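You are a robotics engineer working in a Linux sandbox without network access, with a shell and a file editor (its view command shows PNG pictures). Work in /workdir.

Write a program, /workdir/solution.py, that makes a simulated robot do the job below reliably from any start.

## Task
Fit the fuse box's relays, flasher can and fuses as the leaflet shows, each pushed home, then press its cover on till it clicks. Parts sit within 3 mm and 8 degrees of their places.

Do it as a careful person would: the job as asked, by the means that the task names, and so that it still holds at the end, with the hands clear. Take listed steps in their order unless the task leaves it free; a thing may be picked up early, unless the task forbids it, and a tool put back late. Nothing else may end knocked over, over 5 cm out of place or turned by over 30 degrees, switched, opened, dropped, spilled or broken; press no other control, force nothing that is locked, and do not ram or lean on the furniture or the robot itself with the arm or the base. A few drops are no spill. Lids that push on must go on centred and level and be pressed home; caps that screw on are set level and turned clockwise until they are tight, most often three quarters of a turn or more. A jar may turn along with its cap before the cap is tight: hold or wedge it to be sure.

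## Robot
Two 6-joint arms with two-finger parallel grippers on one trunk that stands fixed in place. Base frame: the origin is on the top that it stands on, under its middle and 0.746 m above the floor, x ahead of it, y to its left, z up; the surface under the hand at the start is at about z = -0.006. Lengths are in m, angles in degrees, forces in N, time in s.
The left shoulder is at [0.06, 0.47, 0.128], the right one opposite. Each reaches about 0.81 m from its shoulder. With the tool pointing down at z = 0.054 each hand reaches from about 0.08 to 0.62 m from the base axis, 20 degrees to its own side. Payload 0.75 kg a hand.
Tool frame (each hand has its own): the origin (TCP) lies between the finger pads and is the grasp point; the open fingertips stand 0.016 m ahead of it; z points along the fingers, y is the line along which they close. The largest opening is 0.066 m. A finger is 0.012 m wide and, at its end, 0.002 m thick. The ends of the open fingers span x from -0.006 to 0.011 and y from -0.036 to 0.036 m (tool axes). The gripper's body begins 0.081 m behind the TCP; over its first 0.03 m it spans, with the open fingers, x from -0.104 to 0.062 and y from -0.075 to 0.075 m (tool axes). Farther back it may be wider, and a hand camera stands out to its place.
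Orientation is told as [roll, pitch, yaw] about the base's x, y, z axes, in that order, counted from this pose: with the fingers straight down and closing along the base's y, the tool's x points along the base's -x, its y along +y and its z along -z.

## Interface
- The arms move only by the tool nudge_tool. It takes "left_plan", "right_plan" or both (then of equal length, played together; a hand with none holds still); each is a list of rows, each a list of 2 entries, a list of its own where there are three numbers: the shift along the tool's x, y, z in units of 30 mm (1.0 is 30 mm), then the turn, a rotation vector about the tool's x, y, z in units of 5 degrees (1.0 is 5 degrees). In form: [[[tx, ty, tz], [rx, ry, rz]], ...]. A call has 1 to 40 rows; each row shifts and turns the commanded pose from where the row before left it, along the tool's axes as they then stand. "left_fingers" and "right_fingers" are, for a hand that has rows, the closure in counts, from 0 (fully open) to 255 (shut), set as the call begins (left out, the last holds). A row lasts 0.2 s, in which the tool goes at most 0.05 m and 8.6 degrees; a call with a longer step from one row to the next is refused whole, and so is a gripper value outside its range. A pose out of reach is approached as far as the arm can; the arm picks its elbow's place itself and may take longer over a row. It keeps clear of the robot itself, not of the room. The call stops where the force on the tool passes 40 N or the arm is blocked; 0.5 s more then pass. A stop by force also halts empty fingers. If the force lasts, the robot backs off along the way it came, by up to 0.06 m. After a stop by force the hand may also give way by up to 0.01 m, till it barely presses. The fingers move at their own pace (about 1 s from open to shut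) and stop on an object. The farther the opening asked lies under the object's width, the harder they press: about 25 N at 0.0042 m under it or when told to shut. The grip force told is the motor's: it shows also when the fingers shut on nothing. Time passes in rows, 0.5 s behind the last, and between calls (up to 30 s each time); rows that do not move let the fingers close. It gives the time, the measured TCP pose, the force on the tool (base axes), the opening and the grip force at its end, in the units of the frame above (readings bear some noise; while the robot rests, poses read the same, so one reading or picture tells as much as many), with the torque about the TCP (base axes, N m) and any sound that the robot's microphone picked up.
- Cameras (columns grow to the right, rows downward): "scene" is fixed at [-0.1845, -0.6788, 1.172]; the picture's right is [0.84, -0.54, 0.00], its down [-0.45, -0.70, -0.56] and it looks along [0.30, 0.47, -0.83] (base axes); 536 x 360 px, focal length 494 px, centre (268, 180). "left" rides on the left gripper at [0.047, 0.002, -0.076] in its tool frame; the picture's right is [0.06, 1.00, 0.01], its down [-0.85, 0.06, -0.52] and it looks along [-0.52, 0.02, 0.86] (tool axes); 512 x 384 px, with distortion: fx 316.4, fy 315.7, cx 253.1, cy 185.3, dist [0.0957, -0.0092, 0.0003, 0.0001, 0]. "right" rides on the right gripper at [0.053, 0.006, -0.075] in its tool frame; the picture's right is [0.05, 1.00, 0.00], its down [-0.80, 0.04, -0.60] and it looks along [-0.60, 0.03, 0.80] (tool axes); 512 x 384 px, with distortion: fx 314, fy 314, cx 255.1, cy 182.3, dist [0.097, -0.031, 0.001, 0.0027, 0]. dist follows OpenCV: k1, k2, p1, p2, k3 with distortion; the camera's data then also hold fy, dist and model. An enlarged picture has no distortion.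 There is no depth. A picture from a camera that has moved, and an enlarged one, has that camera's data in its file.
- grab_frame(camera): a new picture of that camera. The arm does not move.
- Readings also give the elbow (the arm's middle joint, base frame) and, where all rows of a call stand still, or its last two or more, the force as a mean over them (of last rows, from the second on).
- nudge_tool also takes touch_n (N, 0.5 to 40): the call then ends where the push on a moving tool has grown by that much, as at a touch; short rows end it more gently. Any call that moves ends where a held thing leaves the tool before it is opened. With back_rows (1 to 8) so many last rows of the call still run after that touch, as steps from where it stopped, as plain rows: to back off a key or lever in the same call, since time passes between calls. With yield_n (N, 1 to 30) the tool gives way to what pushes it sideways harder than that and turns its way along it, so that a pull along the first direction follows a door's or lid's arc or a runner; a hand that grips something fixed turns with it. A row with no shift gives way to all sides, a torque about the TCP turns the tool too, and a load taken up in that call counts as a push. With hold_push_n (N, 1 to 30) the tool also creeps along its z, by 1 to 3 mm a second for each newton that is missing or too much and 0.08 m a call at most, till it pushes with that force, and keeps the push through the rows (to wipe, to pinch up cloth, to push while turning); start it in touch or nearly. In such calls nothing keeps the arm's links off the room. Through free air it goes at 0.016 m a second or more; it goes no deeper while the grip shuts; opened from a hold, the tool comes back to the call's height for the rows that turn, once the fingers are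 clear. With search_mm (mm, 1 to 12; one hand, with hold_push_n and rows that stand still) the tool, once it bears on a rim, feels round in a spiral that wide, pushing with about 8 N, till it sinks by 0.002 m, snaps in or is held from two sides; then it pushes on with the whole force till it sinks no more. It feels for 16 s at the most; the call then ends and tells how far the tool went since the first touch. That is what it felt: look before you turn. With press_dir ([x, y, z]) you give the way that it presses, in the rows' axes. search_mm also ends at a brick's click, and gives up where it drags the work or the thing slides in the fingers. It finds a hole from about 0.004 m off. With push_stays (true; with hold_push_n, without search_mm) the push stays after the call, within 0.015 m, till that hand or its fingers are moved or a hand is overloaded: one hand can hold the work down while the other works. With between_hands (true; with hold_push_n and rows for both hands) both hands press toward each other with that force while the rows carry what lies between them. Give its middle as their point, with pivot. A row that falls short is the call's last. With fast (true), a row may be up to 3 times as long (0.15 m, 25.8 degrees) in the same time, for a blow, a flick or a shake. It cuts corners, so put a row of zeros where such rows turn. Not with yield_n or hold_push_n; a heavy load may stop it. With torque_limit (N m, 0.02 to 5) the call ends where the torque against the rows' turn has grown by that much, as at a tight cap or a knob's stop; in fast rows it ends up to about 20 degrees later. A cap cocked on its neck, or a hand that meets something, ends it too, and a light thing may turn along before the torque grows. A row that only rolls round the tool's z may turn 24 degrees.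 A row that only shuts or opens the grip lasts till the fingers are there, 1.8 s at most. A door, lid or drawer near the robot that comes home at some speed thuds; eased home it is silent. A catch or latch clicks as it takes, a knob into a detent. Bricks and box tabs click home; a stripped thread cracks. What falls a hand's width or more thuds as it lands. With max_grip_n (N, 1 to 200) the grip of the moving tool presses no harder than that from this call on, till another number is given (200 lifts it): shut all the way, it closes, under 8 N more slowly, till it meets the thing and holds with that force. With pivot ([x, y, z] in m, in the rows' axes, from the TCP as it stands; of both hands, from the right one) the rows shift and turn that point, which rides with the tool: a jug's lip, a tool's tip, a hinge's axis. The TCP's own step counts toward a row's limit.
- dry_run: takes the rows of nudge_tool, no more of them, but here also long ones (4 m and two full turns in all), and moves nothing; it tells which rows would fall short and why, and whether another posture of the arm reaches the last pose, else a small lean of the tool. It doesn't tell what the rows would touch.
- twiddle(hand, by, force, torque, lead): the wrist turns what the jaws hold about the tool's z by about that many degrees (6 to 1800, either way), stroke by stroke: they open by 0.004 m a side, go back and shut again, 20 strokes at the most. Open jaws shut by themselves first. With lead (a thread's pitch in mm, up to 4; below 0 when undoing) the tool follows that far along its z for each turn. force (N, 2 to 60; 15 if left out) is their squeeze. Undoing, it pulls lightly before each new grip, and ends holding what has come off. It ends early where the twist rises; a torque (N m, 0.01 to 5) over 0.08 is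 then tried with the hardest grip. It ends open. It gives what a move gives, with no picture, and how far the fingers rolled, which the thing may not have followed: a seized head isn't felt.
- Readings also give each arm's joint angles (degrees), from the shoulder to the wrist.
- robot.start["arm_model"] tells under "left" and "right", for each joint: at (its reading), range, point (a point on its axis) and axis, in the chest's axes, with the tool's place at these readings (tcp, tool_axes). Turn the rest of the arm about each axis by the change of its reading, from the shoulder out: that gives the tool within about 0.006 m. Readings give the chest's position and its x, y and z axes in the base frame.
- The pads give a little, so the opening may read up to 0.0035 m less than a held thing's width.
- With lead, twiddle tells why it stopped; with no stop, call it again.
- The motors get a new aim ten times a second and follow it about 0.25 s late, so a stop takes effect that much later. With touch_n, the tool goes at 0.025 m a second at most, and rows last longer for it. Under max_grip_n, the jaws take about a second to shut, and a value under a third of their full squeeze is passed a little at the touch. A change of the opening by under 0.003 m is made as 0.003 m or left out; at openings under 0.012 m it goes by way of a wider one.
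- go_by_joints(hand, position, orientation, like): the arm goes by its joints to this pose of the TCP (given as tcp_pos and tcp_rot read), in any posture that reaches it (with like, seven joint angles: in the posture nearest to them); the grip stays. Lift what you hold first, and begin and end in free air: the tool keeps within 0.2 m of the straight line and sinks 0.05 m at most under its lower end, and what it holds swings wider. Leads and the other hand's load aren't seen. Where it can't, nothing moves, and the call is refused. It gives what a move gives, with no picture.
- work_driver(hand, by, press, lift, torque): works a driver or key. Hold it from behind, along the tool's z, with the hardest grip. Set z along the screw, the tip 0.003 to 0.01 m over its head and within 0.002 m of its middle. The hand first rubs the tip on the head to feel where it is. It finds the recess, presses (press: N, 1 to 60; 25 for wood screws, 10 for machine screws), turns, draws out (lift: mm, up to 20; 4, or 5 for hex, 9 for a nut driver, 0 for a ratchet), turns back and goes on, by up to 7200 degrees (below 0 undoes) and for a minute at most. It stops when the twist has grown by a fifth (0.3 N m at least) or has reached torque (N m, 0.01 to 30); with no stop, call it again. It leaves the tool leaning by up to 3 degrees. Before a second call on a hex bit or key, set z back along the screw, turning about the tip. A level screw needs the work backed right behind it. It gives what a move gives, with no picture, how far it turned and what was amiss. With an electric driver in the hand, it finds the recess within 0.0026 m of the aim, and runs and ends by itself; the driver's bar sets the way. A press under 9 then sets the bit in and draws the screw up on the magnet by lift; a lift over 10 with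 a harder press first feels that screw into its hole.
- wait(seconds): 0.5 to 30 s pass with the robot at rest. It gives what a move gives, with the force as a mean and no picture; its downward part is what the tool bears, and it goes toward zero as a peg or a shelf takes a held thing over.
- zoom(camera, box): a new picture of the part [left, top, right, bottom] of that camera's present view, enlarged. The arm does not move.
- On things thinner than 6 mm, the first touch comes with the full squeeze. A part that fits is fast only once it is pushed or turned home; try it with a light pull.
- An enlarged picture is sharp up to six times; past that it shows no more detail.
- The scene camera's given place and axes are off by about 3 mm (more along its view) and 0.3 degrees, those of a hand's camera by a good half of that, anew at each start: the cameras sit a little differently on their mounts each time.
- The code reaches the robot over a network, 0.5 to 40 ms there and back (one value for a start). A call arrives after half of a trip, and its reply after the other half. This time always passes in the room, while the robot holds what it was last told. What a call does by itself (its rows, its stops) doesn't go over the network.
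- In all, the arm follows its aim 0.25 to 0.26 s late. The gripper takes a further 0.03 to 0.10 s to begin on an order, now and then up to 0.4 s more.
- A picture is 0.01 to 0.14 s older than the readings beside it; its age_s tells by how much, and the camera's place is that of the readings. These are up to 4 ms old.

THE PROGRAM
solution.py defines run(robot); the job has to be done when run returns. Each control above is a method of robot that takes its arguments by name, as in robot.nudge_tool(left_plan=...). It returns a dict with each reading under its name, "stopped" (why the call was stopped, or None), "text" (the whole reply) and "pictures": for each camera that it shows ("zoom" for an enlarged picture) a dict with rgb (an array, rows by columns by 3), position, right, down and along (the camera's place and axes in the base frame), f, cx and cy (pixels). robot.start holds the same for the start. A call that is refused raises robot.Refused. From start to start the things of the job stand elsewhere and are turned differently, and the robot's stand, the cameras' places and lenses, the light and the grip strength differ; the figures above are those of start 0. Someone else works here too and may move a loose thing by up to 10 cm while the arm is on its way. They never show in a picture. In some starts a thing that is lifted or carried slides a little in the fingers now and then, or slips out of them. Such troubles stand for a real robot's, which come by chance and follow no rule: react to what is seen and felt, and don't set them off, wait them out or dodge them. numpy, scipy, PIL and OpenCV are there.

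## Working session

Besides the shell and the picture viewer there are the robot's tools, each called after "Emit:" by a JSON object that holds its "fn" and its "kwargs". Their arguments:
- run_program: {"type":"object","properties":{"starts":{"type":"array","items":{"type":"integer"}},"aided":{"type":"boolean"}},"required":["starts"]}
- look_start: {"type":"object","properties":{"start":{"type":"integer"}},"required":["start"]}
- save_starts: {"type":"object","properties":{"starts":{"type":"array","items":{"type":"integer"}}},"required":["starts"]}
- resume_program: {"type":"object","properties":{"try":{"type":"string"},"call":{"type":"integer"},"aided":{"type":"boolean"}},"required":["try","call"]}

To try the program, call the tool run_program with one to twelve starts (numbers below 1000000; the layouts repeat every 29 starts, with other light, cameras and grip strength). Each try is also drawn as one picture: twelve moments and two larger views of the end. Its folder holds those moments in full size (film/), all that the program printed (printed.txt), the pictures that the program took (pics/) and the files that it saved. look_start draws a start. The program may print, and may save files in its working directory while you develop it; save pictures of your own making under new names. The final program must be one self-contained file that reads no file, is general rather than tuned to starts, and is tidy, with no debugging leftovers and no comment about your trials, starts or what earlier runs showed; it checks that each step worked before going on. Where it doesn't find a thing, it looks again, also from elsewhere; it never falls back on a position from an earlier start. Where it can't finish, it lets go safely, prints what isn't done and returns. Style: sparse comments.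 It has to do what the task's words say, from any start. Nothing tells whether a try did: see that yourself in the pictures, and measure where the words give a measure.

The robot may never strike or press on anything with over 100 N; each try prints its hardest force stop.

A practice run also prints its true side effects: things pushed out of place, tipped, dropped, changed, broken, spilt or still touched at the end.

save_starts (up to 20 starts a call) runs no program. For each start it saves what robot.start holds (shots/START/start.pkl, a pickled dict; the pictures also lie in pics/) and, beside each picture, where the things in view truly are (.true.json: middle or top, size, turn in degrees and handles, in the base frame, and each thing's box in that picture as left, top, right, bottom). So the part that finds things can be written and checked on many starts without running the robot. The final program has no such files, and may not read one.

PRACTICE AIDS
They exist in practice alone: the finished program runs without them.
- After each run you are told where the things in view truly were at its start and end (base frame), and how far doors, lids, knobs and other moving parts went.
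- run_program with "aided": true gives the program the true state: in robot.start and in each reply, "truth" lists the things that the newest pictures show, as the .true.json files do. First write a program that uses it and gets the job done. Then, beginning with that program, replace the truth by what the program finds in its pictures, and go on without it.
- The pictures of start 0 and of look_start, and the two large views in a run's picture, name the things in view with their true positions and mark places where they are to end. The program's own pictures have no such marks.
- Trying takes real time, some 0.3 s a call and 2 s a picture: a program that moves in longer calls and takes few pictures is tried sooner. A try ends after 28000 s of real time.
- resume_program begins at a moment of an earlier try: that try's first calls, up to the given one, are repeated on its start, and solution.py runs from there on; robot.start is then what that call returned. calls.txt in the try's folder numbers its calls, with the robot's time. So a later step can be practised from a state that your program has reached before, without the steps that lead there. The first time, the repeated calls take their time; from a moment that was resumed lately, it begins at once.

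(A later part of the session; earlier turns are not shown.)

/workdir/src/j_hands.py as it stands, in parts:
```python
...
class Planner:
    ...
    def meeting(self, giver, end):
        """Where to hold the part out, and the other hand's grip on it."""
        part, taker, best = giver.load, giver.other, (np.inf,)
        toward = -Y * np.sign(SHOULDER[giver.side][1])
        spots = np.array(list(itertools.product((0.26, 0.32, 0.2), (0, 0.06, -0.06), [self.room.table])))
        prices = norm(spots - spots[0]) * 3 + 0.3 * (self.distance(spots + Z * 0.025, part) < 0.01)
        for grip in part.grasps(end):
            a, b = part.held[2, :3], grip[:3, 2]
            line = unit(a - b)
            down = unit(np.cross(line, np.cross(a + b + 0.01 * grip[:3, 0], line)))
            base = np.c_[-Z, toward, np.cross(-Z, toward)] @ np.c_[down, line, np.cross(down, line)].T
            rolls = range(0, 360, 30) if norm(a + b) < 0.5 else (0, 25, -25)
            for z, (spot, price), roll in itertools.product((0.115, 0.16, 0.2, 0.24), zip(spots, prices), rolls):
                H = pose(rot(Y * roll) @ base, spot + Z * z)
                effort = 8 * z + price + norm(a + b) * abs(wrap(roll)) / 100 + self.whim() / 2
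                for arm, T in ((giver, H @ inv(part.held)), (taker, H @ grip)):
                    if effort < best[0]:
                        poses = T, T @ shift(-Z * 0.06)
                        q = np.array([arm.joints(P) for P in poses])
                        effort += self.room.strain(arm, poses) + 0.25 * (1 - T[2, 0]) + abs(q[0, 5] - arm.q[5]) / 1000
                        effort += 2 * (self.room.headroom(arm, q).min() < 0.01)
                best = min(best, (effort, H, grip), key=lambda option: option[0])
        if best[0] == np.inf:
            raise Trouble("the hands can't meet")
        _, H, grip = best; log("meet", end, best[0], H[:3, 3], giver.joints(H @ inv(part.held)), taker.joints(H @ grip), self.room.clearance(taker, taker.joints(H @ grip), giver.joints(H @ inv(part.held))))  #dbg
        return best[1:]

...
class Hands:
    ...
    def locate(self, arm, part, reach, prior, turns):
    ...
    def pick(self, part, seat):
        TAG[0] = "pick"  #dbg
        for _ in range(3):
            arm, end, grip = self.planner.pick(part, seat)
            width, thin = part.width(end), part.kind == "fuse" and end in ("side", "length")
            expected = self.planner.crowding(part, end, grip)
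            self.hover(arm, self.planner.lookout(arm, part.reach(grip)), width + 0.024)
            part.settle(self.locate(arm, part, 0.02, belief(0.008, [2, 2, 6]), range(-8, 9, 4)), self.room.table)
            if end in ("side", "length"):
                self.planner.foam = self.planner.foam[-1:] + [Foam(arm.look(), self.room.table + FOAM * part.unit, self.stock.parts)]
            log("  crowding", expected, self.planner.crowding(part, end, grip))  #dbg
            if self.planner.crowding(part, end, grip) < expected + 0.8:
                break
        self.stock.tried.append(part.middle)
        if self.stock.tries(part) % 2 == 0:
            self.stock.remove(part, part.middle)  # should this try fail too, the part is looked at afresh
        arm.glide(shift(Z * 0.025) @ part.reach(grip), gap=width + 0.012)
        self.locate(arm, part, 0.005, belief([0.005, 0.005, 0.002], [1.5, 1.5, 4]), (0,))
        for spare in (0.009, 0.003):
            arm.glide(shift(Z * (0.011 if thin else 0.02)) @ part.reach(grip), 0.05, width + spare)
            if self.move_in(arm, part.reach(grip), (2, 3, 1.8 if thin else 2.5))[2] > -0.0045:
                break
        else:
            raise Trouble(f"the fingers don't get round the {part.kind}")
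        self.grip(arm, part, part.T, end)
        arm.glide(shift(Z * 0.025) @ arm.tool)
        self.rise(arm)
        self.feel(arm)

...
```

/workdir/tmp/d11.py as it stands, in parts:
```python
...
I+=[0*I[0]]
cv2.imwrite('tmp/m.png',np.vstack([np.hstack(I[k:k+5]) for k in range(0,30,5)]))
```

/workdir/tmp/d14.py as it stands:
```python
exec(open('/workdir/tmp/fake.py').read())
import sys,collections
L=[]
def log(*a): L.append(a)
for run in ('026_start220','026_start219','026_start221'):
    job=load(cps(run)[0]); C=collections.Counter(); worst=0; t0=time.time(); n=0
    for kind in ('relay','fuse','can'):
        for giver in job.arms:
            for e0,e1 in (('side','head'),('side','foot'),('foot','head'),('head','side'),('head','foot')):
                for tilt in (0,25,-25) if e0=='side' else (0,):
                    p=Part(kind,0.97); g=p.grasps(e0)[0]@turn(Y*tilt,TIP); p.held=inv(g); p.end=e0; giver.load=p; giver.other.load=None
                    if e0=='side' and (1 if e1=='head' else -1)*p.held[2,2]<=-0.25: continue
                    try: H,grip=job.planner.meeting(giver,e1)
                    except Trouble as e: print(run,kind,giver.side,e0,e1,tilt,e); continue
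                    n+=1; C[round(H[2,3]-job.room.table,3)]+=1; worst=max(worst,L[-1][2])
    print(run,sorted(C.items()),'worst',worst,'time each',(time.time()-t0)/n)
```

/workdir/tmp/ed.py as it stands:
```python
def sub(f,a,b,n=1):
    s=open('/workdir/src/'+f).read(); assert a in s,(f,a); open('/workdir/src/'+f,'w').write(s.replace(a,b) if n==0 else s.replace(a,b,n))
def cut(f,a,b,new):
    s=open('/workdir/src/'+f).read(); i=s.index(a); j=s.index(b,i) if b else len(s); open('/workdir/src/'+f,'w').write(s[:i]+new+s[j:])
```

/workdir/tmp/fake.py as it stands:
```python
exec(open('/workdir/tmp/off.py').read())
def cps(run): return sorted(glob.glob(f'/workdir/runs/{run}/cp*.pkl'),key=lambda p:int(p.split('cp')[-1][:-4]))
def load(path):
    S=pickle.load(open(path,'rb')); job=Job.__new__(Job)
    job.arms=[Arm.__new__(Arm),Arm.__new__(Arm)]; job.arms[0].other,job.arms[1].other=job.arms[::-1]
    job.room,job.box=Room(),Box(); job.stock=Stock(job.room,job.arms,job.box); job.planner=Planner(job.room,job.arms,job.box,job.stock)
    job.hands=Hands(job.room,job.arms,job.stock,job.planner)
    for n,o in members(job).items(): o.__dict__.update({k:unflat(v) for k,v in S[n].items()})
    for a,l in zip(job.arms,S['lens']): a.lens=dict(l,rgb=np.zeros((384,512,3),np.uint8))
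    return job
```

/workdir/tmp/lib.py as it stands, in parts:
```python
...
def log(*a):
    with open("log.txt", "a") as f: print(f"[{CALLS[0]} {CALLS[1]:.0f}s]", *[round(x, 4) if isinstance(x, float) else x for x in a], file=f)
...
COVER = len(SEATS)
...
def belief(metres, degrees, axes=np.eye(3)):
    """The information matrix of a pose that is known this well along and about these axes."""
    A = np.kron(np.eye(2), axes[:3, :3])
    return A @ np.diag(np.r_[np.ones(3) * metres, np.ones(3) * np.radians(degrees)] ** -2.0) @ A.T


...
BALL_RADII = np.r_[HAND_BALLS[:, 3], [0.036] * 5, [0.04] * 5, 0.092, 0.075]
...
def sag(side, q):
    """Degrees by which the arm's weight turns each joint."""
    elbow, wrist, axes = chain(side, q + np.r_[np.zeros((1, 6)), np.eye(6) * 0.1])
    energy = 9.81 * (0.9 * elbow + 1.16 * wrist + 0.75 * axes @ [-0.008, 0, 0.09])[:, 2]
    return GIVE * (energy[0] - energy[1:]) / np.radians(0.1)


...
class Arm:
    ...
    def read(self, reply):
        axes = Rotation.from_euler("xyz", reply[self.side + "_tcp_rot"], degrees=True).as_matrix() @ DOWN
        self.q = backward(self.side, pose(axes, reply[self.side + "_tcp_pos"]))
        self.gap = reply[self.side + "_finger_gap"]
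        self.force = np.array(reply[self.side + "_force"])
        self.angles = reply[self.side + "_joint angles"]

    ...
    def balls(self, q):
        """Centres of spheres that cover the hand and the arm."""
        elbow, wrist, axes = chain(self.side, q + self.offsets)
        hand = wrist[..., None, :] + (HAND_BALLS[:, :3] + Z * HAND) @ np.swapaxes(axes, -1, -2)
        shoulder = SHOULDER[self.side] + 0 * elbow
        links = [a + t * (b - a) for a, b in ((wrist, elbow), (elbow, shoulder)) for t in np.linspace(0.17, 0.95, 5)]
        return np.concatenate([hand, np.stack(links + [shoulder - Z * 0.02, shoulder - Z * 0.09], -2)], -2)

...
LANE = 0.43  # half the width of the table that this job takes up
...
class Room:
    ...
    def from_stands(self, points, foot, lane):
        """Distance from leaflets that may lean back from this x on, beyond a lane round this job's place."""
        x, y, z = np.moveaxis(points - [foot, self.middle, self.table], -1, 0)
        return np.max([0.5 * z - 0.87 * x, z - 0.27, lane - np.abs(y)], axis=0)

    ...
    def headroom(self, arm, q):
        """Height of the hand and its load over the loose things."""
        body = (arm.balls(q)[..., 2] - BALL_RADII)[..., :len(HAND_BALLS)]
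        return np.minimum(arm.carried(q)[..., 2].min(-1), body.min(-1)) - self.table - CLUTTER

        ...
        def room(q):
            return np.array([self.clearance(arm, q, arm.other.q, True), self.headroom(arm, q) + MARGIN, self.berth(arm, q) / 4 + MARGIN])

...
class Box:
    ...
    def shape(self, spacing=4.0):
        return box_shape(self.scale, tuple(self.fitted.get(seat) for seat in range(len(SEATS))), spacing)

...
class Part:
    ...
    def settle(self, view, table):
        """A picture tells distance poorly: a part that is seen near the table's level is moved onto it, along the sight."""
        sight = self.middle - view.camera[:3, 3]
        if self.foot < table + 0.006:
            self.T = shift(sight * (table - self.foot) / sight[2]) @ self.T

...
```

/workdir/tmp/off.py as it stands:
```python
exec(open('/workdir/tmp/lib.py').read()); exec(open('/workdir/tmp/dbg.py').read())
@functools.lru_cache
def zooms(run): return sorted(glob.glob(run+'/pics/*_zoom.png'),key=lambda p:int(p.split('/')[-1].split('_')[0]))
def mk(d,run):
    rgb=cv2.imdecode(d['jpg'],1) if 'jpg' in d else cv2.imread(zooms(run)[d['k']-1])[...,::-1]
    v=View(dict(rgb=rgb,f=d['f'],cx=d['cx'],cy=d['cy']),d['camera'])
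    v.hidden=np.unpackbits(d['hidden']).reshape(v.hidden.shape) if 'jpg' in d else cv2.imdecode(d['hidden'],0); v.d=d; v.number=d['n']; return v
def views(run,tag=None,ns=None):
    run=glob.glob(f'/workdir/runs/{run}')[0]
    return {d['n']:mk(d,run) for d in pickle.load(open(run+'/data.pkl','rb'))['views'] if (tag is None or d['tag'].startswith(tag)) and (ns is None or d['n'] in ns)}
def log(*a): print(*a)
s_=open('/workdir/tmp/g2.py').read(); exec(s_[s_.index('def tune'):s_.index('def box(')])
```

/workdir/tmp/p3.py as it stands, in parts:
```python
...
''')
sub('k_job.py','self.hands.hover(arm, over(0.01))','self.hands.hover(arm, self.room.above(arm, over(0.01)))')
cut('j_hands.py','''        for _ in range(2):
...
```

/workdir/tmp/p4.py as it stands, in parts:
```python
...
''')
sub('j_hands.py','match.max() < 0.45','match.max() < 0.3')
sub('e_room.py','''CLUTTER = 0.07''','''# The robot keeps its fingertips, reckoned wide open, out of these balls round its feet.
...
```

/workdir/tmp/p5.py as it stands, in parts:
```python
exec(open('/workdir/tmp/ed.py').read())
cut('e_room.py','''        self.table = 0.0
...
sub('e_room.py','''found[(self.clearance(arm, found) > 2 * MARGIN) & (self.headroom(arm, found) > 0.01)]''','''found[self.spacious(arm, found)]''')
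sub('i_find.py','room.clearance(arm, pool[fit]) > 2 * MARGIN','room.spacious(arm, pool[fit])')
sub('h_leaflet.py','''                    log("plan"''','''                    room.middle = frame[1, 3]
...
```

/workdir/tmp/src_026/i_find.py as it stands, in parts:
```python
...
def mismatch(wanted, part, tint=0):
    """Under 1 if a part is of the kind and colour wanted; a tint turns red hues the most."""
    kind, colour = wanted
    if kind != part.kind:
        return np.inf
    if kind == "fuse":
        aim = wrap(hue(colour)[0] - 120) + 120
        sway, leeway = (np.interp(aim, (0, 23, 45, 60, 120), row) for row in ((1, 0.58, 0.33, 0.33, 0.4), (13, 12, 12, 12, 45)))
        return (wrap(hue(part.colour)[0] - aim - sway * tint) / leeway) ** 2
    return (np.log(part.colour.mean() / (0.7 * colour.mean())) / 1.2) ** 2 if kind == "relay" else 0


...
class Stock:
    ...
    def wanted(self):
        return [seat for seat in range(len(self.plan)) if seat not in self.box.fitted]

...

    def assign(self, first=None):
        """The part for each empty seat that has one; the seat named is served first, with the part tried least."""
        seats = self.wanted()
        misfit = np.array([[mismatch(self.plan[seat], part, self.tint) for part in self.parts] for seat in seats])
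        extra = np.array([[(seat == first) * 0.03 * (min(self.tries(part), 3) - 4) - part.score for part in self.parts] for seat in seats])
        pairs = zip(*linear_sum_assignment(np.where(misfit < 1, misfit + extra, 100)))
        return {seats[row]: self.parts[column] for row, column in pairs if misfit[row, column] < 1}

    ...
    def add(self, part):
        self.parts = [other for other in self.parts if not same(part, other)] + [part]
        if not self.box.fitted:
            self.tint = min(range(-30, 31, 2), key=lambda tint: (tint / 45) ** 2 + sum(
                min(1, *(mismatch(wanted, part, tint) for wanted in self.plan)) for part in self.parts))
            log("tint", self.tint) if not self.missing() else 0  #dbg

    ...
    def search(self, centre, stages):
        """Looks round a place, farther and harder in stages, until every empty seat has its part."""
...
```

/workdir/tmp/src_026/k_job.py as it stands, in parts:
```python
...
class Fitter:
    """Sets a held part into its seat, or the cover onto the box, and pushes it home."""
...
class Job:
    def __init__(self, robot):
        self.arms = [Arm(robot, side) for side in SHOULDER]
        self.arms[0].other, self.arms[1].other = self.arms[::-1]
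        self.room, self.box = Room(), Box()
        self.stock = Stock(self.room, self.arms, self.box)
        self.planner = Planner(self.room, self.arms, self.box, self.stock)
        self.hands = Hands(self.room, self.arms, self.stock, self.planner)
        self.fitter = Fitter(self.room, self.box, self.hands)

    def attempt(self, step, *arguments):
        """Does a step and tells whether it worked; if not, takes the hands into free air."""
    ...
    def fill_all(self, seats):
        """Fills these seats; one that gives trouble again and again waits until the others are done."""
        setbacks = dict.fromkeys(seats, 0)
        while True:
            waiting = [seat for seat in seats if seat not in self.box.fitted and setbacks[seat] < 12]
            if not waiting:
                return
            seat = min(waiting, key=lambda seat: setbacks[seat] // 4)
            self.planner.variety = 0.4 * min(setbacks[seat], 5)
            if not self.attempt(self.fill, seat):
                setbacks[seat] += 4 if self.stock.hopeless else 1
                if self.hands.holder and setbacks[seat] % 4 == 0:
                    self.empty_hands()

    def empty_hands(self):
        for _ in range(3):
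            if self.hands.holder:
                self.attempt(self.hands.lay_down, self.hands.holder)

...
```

```bash
cd /workdir; python - <<'E'
exec(open('/workdir/tmp/ed.py').read())
sub('i_find.py','((1, 0.58, 0.33, 0.33, 0.4), (13, 12, 12, 12, 45))','((1, 0.75, 0.65, 0.65, 0.7), (13, 12, 13, 13, 45))')
sub('i_find.py','''    def assign(self, first=None):
        """The part for each empty seat that has one; the seat named is served first, with the part tried least."""
        seats = self.wanted()
        misfit = np.array([[mismatch(self.plan[seat], part, self.tint) for part in self.parts] for seat in seats])
''','''    def misfits(self, tint):
        return np.array([[mismatch(self.plan[seat], part, tint) for part in self.parts] for seat in self.wanted()])

    def discord(self, tint):
        """How badly the parts pair off with the seats if their hues differ from the leaflet's by this much."""
        misfit = np.minimum(self.misfits(tint), 1)
        return misfit[linear_sum_assignment(misfit)].sum() + (tint / 45) ** 2

    def assign(self, first=None):
        """The part for each empty seat that has one; the seat named is served first, with the part tried least."""
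        seats, misfit = self.wanted(), self.misfits(self.tint)
''')
cut('i_find.py','''        if not self.box.fitted:
            self.tint''','''            log("tint"''','''        if part.kind == "fuse" and "fuse" not in self.box.fitted.values():
            self.tint = min(range(-32, 33, 2), key=self.discord)
''')
E
grep -n -A6 "def add" src/i_find.py; grep -n -A14 "def settle\|def reach" src/g_part.py | head -40
cat > tmp/d17.py <<'E'
import glob,re,numpy as np
R=[]
num=lambda s:[float(x) for x in s.split()]
for run in sorted(glob.glob('runs/02[25-7]_start*')):
    if '249' in run: continue
    L=open(run+'/log.txt').read().splitlines()
    for i,l in enumerate(L[:-3]):
        m=re.search(r' pre (\S+) (\S+) \[(.*)\] (\S+)$',l); n=re.search(r'  in \w+ err \[(.*?)\] F \[(.*?)\]',L[i+1])
        if m and n:
            p=[x for x in L[:i] if '=== SEAT' in x][-1]; first=[x for x in L[:i] if ' pre ' in x][-1]
            R.append(('fuse' in p,float(m.group(4)),float(first.split()[-1]),num(m.group(3))[2],num(n.group(1))[2],num(n.group(2))[2],float(m.group(1))))
R=np.array(R); R=R[abs(R[:,1])<7]
for k in (1,0):
    A=R[R[:,0]==k]; print('fuse' if k else 'other',len(A),'foot',np.percentile(A[:,1],[0,2,10,50,90,98,100]),'force',np.percentile(A[:,5],[10,50,90,98,100]))
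    for lo,hi in ((-7,-4),(-4,-3),(-3,-2),(-2,-1),(-1,0),(0,1),(1,2),(2,7)):
        B=A[(A[:,1]>=lo)&(A[:,1]<hi)]
        if len(B): print(f'  {lo}..{hi} n{len(B)} errz {B[:,4].mean():.1f} F {B[:,5].mean():.1f} +-{B[:,5].std():.1f} max {B[:,5].max():.0f}')
E
python tmp/d17.py
```

```text
205:    def add(self, part):
206-        self.parts = [other for other in self.parts if not same(part, other)] + [part]
207-        if part.kind == "fuse" and "fuse" not in self.box.fitted.values():
208-            self.tint = min(range(-32, 33, 2), key=self.discord)
209-            log("tint", self.tint) if not self.missing() else 0  #dbg
210-
211-    def remove(self, part, lost_near=None):
56:    def reach(self, grip):
57-        """The tool pose for a grip on the part where it lies, going no deeper than to brush the table."""
58-        T = self.T @ grip
59-        lowest = apply(T, np.r_[finger_corners(0.03, 1)[0], finger_corners(0.03, -1)[0]] * MM)[:, 2].min()
60-        return shift(Z * max(self.foot - 0.3 * MM - lowest, 0)) @ T
61-
62-    def upper_end(self):
63-        """The end that faces up where it lies; this settles across which faces a hand takes it over."""
64-        up = self.T[2, :3]
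65-        if abs(up[2]) > 0.7:
66-            return "head" if up[2] > 0 else "foot"
67-        self.across = rot(Z * (heading(up) if self.kind == "can" else 90 * round(heading(up) / 90))) @ X
68-        return "side"
69-
70-    def resting(self, R, place):
--
82:    def settle(self, view, table):
83-        """A picture tells distance poorly: a part that is seen near the table's level is moved onto it, along the sight."""
84-        sight = self.middle - view.camera[:3, 3]
85-        if self.foot < table + 0.006:
86-            self.T = shift(sight * (table - self.foot) / sight[2]) @ self.T
87-
88-    def convincing(self, fit, leeway=0.0):
89-        """Whether a fit has found the outline, and also such blades and label as should show."""
90-        tags = [tag for tag in (LABEL, BLADES)[:1 + (fit.T[2, 2] < 0.9)] if (fit.tags == tag).sum() >= 10]
91-        return fit.score > (0.58 if tags else 0.66) - leeway and all(fit.share([tag]) > 0.42 - 2 * leeway for tag in tags)
92-
93-    def head_in(self, view, spare=(0, 0)):
94-        """The print on a held fuse's head, without the glare, from a picture in the tool frame."""
95-        head = view.facing(self.held @ shift(Z * HEIGHT["fuse"] * self.unit), np.add((3, 10.5), spare) * MM, 8000)
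96-        tone = blur(head.tone, 1.5)
fuse 449 foot [-6.1   -4.304 -3.    -1.3   -0.1    0.9    6.9  ] force [ 2.78   7.8   15.3   22.008 35.1  ]
  -7..-4 n14 errz 3.1 F 11.9 +-4.4 max 21
  -4..-3 n29 errz 2.2 F 10.3 +-7.0 max 35
  -3..-2 n82 errz 1.8 F 8.8 +-5.0 max 25
  -2..-1 n150 errz 1.3 F 9.1 +-5.1 max 23
  -1..0 n132 errz 0.9 F 8.0 +-4.6 max 30
  0..1 n34 errz 0.9 F 7.8 +-4.3 max 16
  1..2 n7 errz 1.1 F 7.3 +-7.1 max 22
  2..7 n1 errz 1.1 F 1.8 +-0.0 max 2
other 289 foot [-5.    -2.924 -1.9   -0.1    1.5    2.3    3.8  ] force [ 1.48  2.1   2.7   3.2  25.3 ]
  -7..-4 n1 errz -1.1 F 2.4 +-0.0 max 2
  -4..-3 n4 errz 0.7 F 1.8 +-0.4 max 2
  -3..-2 n18 errz 0.5 F 2.0 +-0.7 max 3
  -2..-1 n44 errz 0.2 F 1.9 +-0.7 max 3
  -1..0 n88 errz 0.2 F 2.3 +-2.5 max 25
  0..1 n77 errz 0.0 F 2.2 +-0.5 max 4
  1..2 n40 errz 0.1 F 2.2 +-0.5 max 4
  2..7 n17 errz -0.4 F 2.1 +-0.4 max 3
```

```bash
cd /workdir; python - <<'E'
exec(open('/workdir/tmp/ed.py').read())
sub('j_hands.py','''        self.locate(arm, part, 0.005, belief([0.005, 0.005, 0.002], [1.5, 1.5, 4]), (0,))
''','''        view = self.locate(arm, part, 0.005, belief([0.005, 0.005, 0.002], [1.5, 1.5, 4]), (0,))
        part.settle(view, max(part.foot, self.room.table - 0.0028))
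''')
sub('j_hands.py','''effort += 2 * (self.room.headroom(arm, q).min() < 0.01)
''','''effort += 2 * (self.room.headroom(arm, q).min() < 0.01) + max(np.abs(q[:, 5]).max() - 145, 0) / 20
''')
sub('k_job.py','''        self.fitter = Fitter(self.room, self.box, self.hands)
''','''        self.fitter = Fitter(self.room, self.box, self.hands)
        self.setbacks = dict.fromkeys(range(COVER + 1), 0)
''')
cut('k_job.py','''        setbacks = dict.fromkeys(seats, 0)
''','''    def empty_hands''','''        while sum(self.setbacks.values()) < 45:
            waiting = [seat for seat in seats if seat not in self.box.fitted and self.setbacks[seat] < 12]
            if not waiting:
                return
            seat = min(waiting, key=lambda seat: self.setbacks[seat] // 4)
            self.planner.variety = 0.4 * min(self.setbacks[seat], 5)
            if not self.attempt(self.fill, seat):
                self.setbacks[seat] += 4 if self.stock.hopeless else 1
                if self.hands.holder and self.setbacks[seat] % 4 == 0:
                    self.empty_hands()

''')
E
grep -n "^COVER\|COVER =" src/*.py; python build.py; python tmp/d14.py
grep " plan left" runs/027_start249/log.txt | sed 's/{.*//' | awk -F'[][]' '{split($8,a," "); if (a[2]>130) print $2,$3,$8}' | head -12
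python - <<'E'
import glob,cv2,numpy as np
fs=sorted(glob.glob('runs/027_start249/film/*.png')); ims=[cv2.imread(f) for f in fs]; h,w=ims[0].shape[:2]
c=[cv2.putText(cv2.resize(i[:int(h*.5),int(w*.25):int(w*.75)],(320,200)),f.split('_')[-1][:-4],(4,190),0,0.6,(0,255,255),2) for i,f in zip(ims,fs)]
cv2.imwrite('tmp/m.png',np.vstack([np.hstack(c[i:i+4]) for i in (0,4,8)]))
E
```

```text
src/b_shape.py:92:COVER = len(SEATS)
2172 lines
026_start220 [(np.float64(0.115), 30), (np.float64(0.16), 12)] worst 1.797736099347195 time each 0.34990698382967994
026_start219 [(np.float64(0.115), 30), (np.float64(0.16), 12)] worst 2.1305090662826114 time each 0.36728227138519287
026_start221 [(np.float64(0.115), 30), (np.float64(0.16), 12)] worst 2.0768580314042255 time each 0.34740402017320904
3404 4538s  plan left head 4.7143 0.0  258.8  269.45  14.41
3654 4846s  plan left head 4.2097 0.0  290.21 283.72  49.14
4654 6071s  plan left side 1.7429 0.0  242.06 192.03  18.28
4846 6313s  plan left head 4.1387 0.0  238.73 213.55  14.74
```

View /workdir/tmp/m.png

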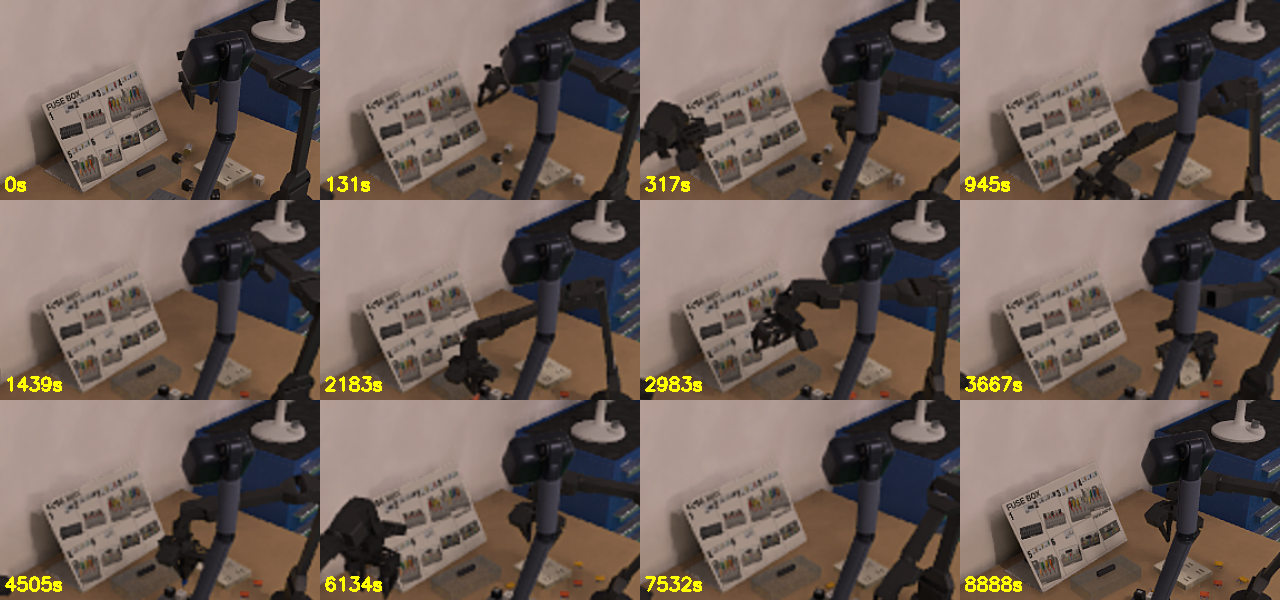

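```bash
cd /workdir; cat > tmp/d18.py <<'E'
exec(open('/workdir/tmp/fake.py').read())
import sys
for run in sys.argv[1:]:
    job=load(cps(run)[0]); a=job.arms[0]; D=pickle.load(open(f'runs/{run}/data.pkl','rb')); R=[]
    for m in D['moves']:
        if m['side']!='left': continue
        path=[m['before']]+[x+sag(a.side,x) for x in m['aims']]
        qs=np.vstack([np.linspace(p,q,6) for p,q in zip(path,path[1:])]); b=a.balls(qs)
        d=job.room.from_stands(b,0.33,LANE+0.02)-BALL_RADII; i,k=np.unravel_index(d.argmin(),d.shape)
        R.append((round(d.min()*1000),m['n'],m['tag'],int(k),(b[i,k]*1000).round().tolist()))
    print(run,job.room.middle); seen=[]
    for r in sorted(R):
        if all(abs(r[1]-s)>30 for s in seen) and len(seen)<6: seen.append(r[1]); print(' ',r)
E
python tmp/d18.py 027_start249 026_start220; grep SOUND runs/027_start249/log.txt | grep -v snap
```

```text
027_start249 -0.2352088511804693
  (-19, 3406, 'pick', 10, [404.0, 343.0, 149.0])
  (9, 5304, 'search', 0, [461.0, 238.0, 307.0])
  (10, 1350, 'search', 0, [472.0, 387.0, 309.0])
  (11, 3139, 'search', 0, [490.0, 422.0, 310.0])
  (11, 3587, 'search', 0, [462.0, 312.0, 310.0])
  (13, 5827, 'search', 0, [535.0, 490.0, 312.0])
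026_start220 -0.23154124726949313
  (-18, 528, 'pick', 14, [403.0, 200.0, 162.0])
  (4, 672, 'pick', 13, [428.0, 178.0, 246.0])
  (10, 162, 'search', 0, [466.0, 190.0, 309.0])
  (22, 3, '', 10, [479.0, 472.0, 321.0])
  (22, 196, 'insert', 10, [329.0, 182.0, 99.0])
  (23, 387, 'hand', 10, [327.0, 171.0, 97.0])
```

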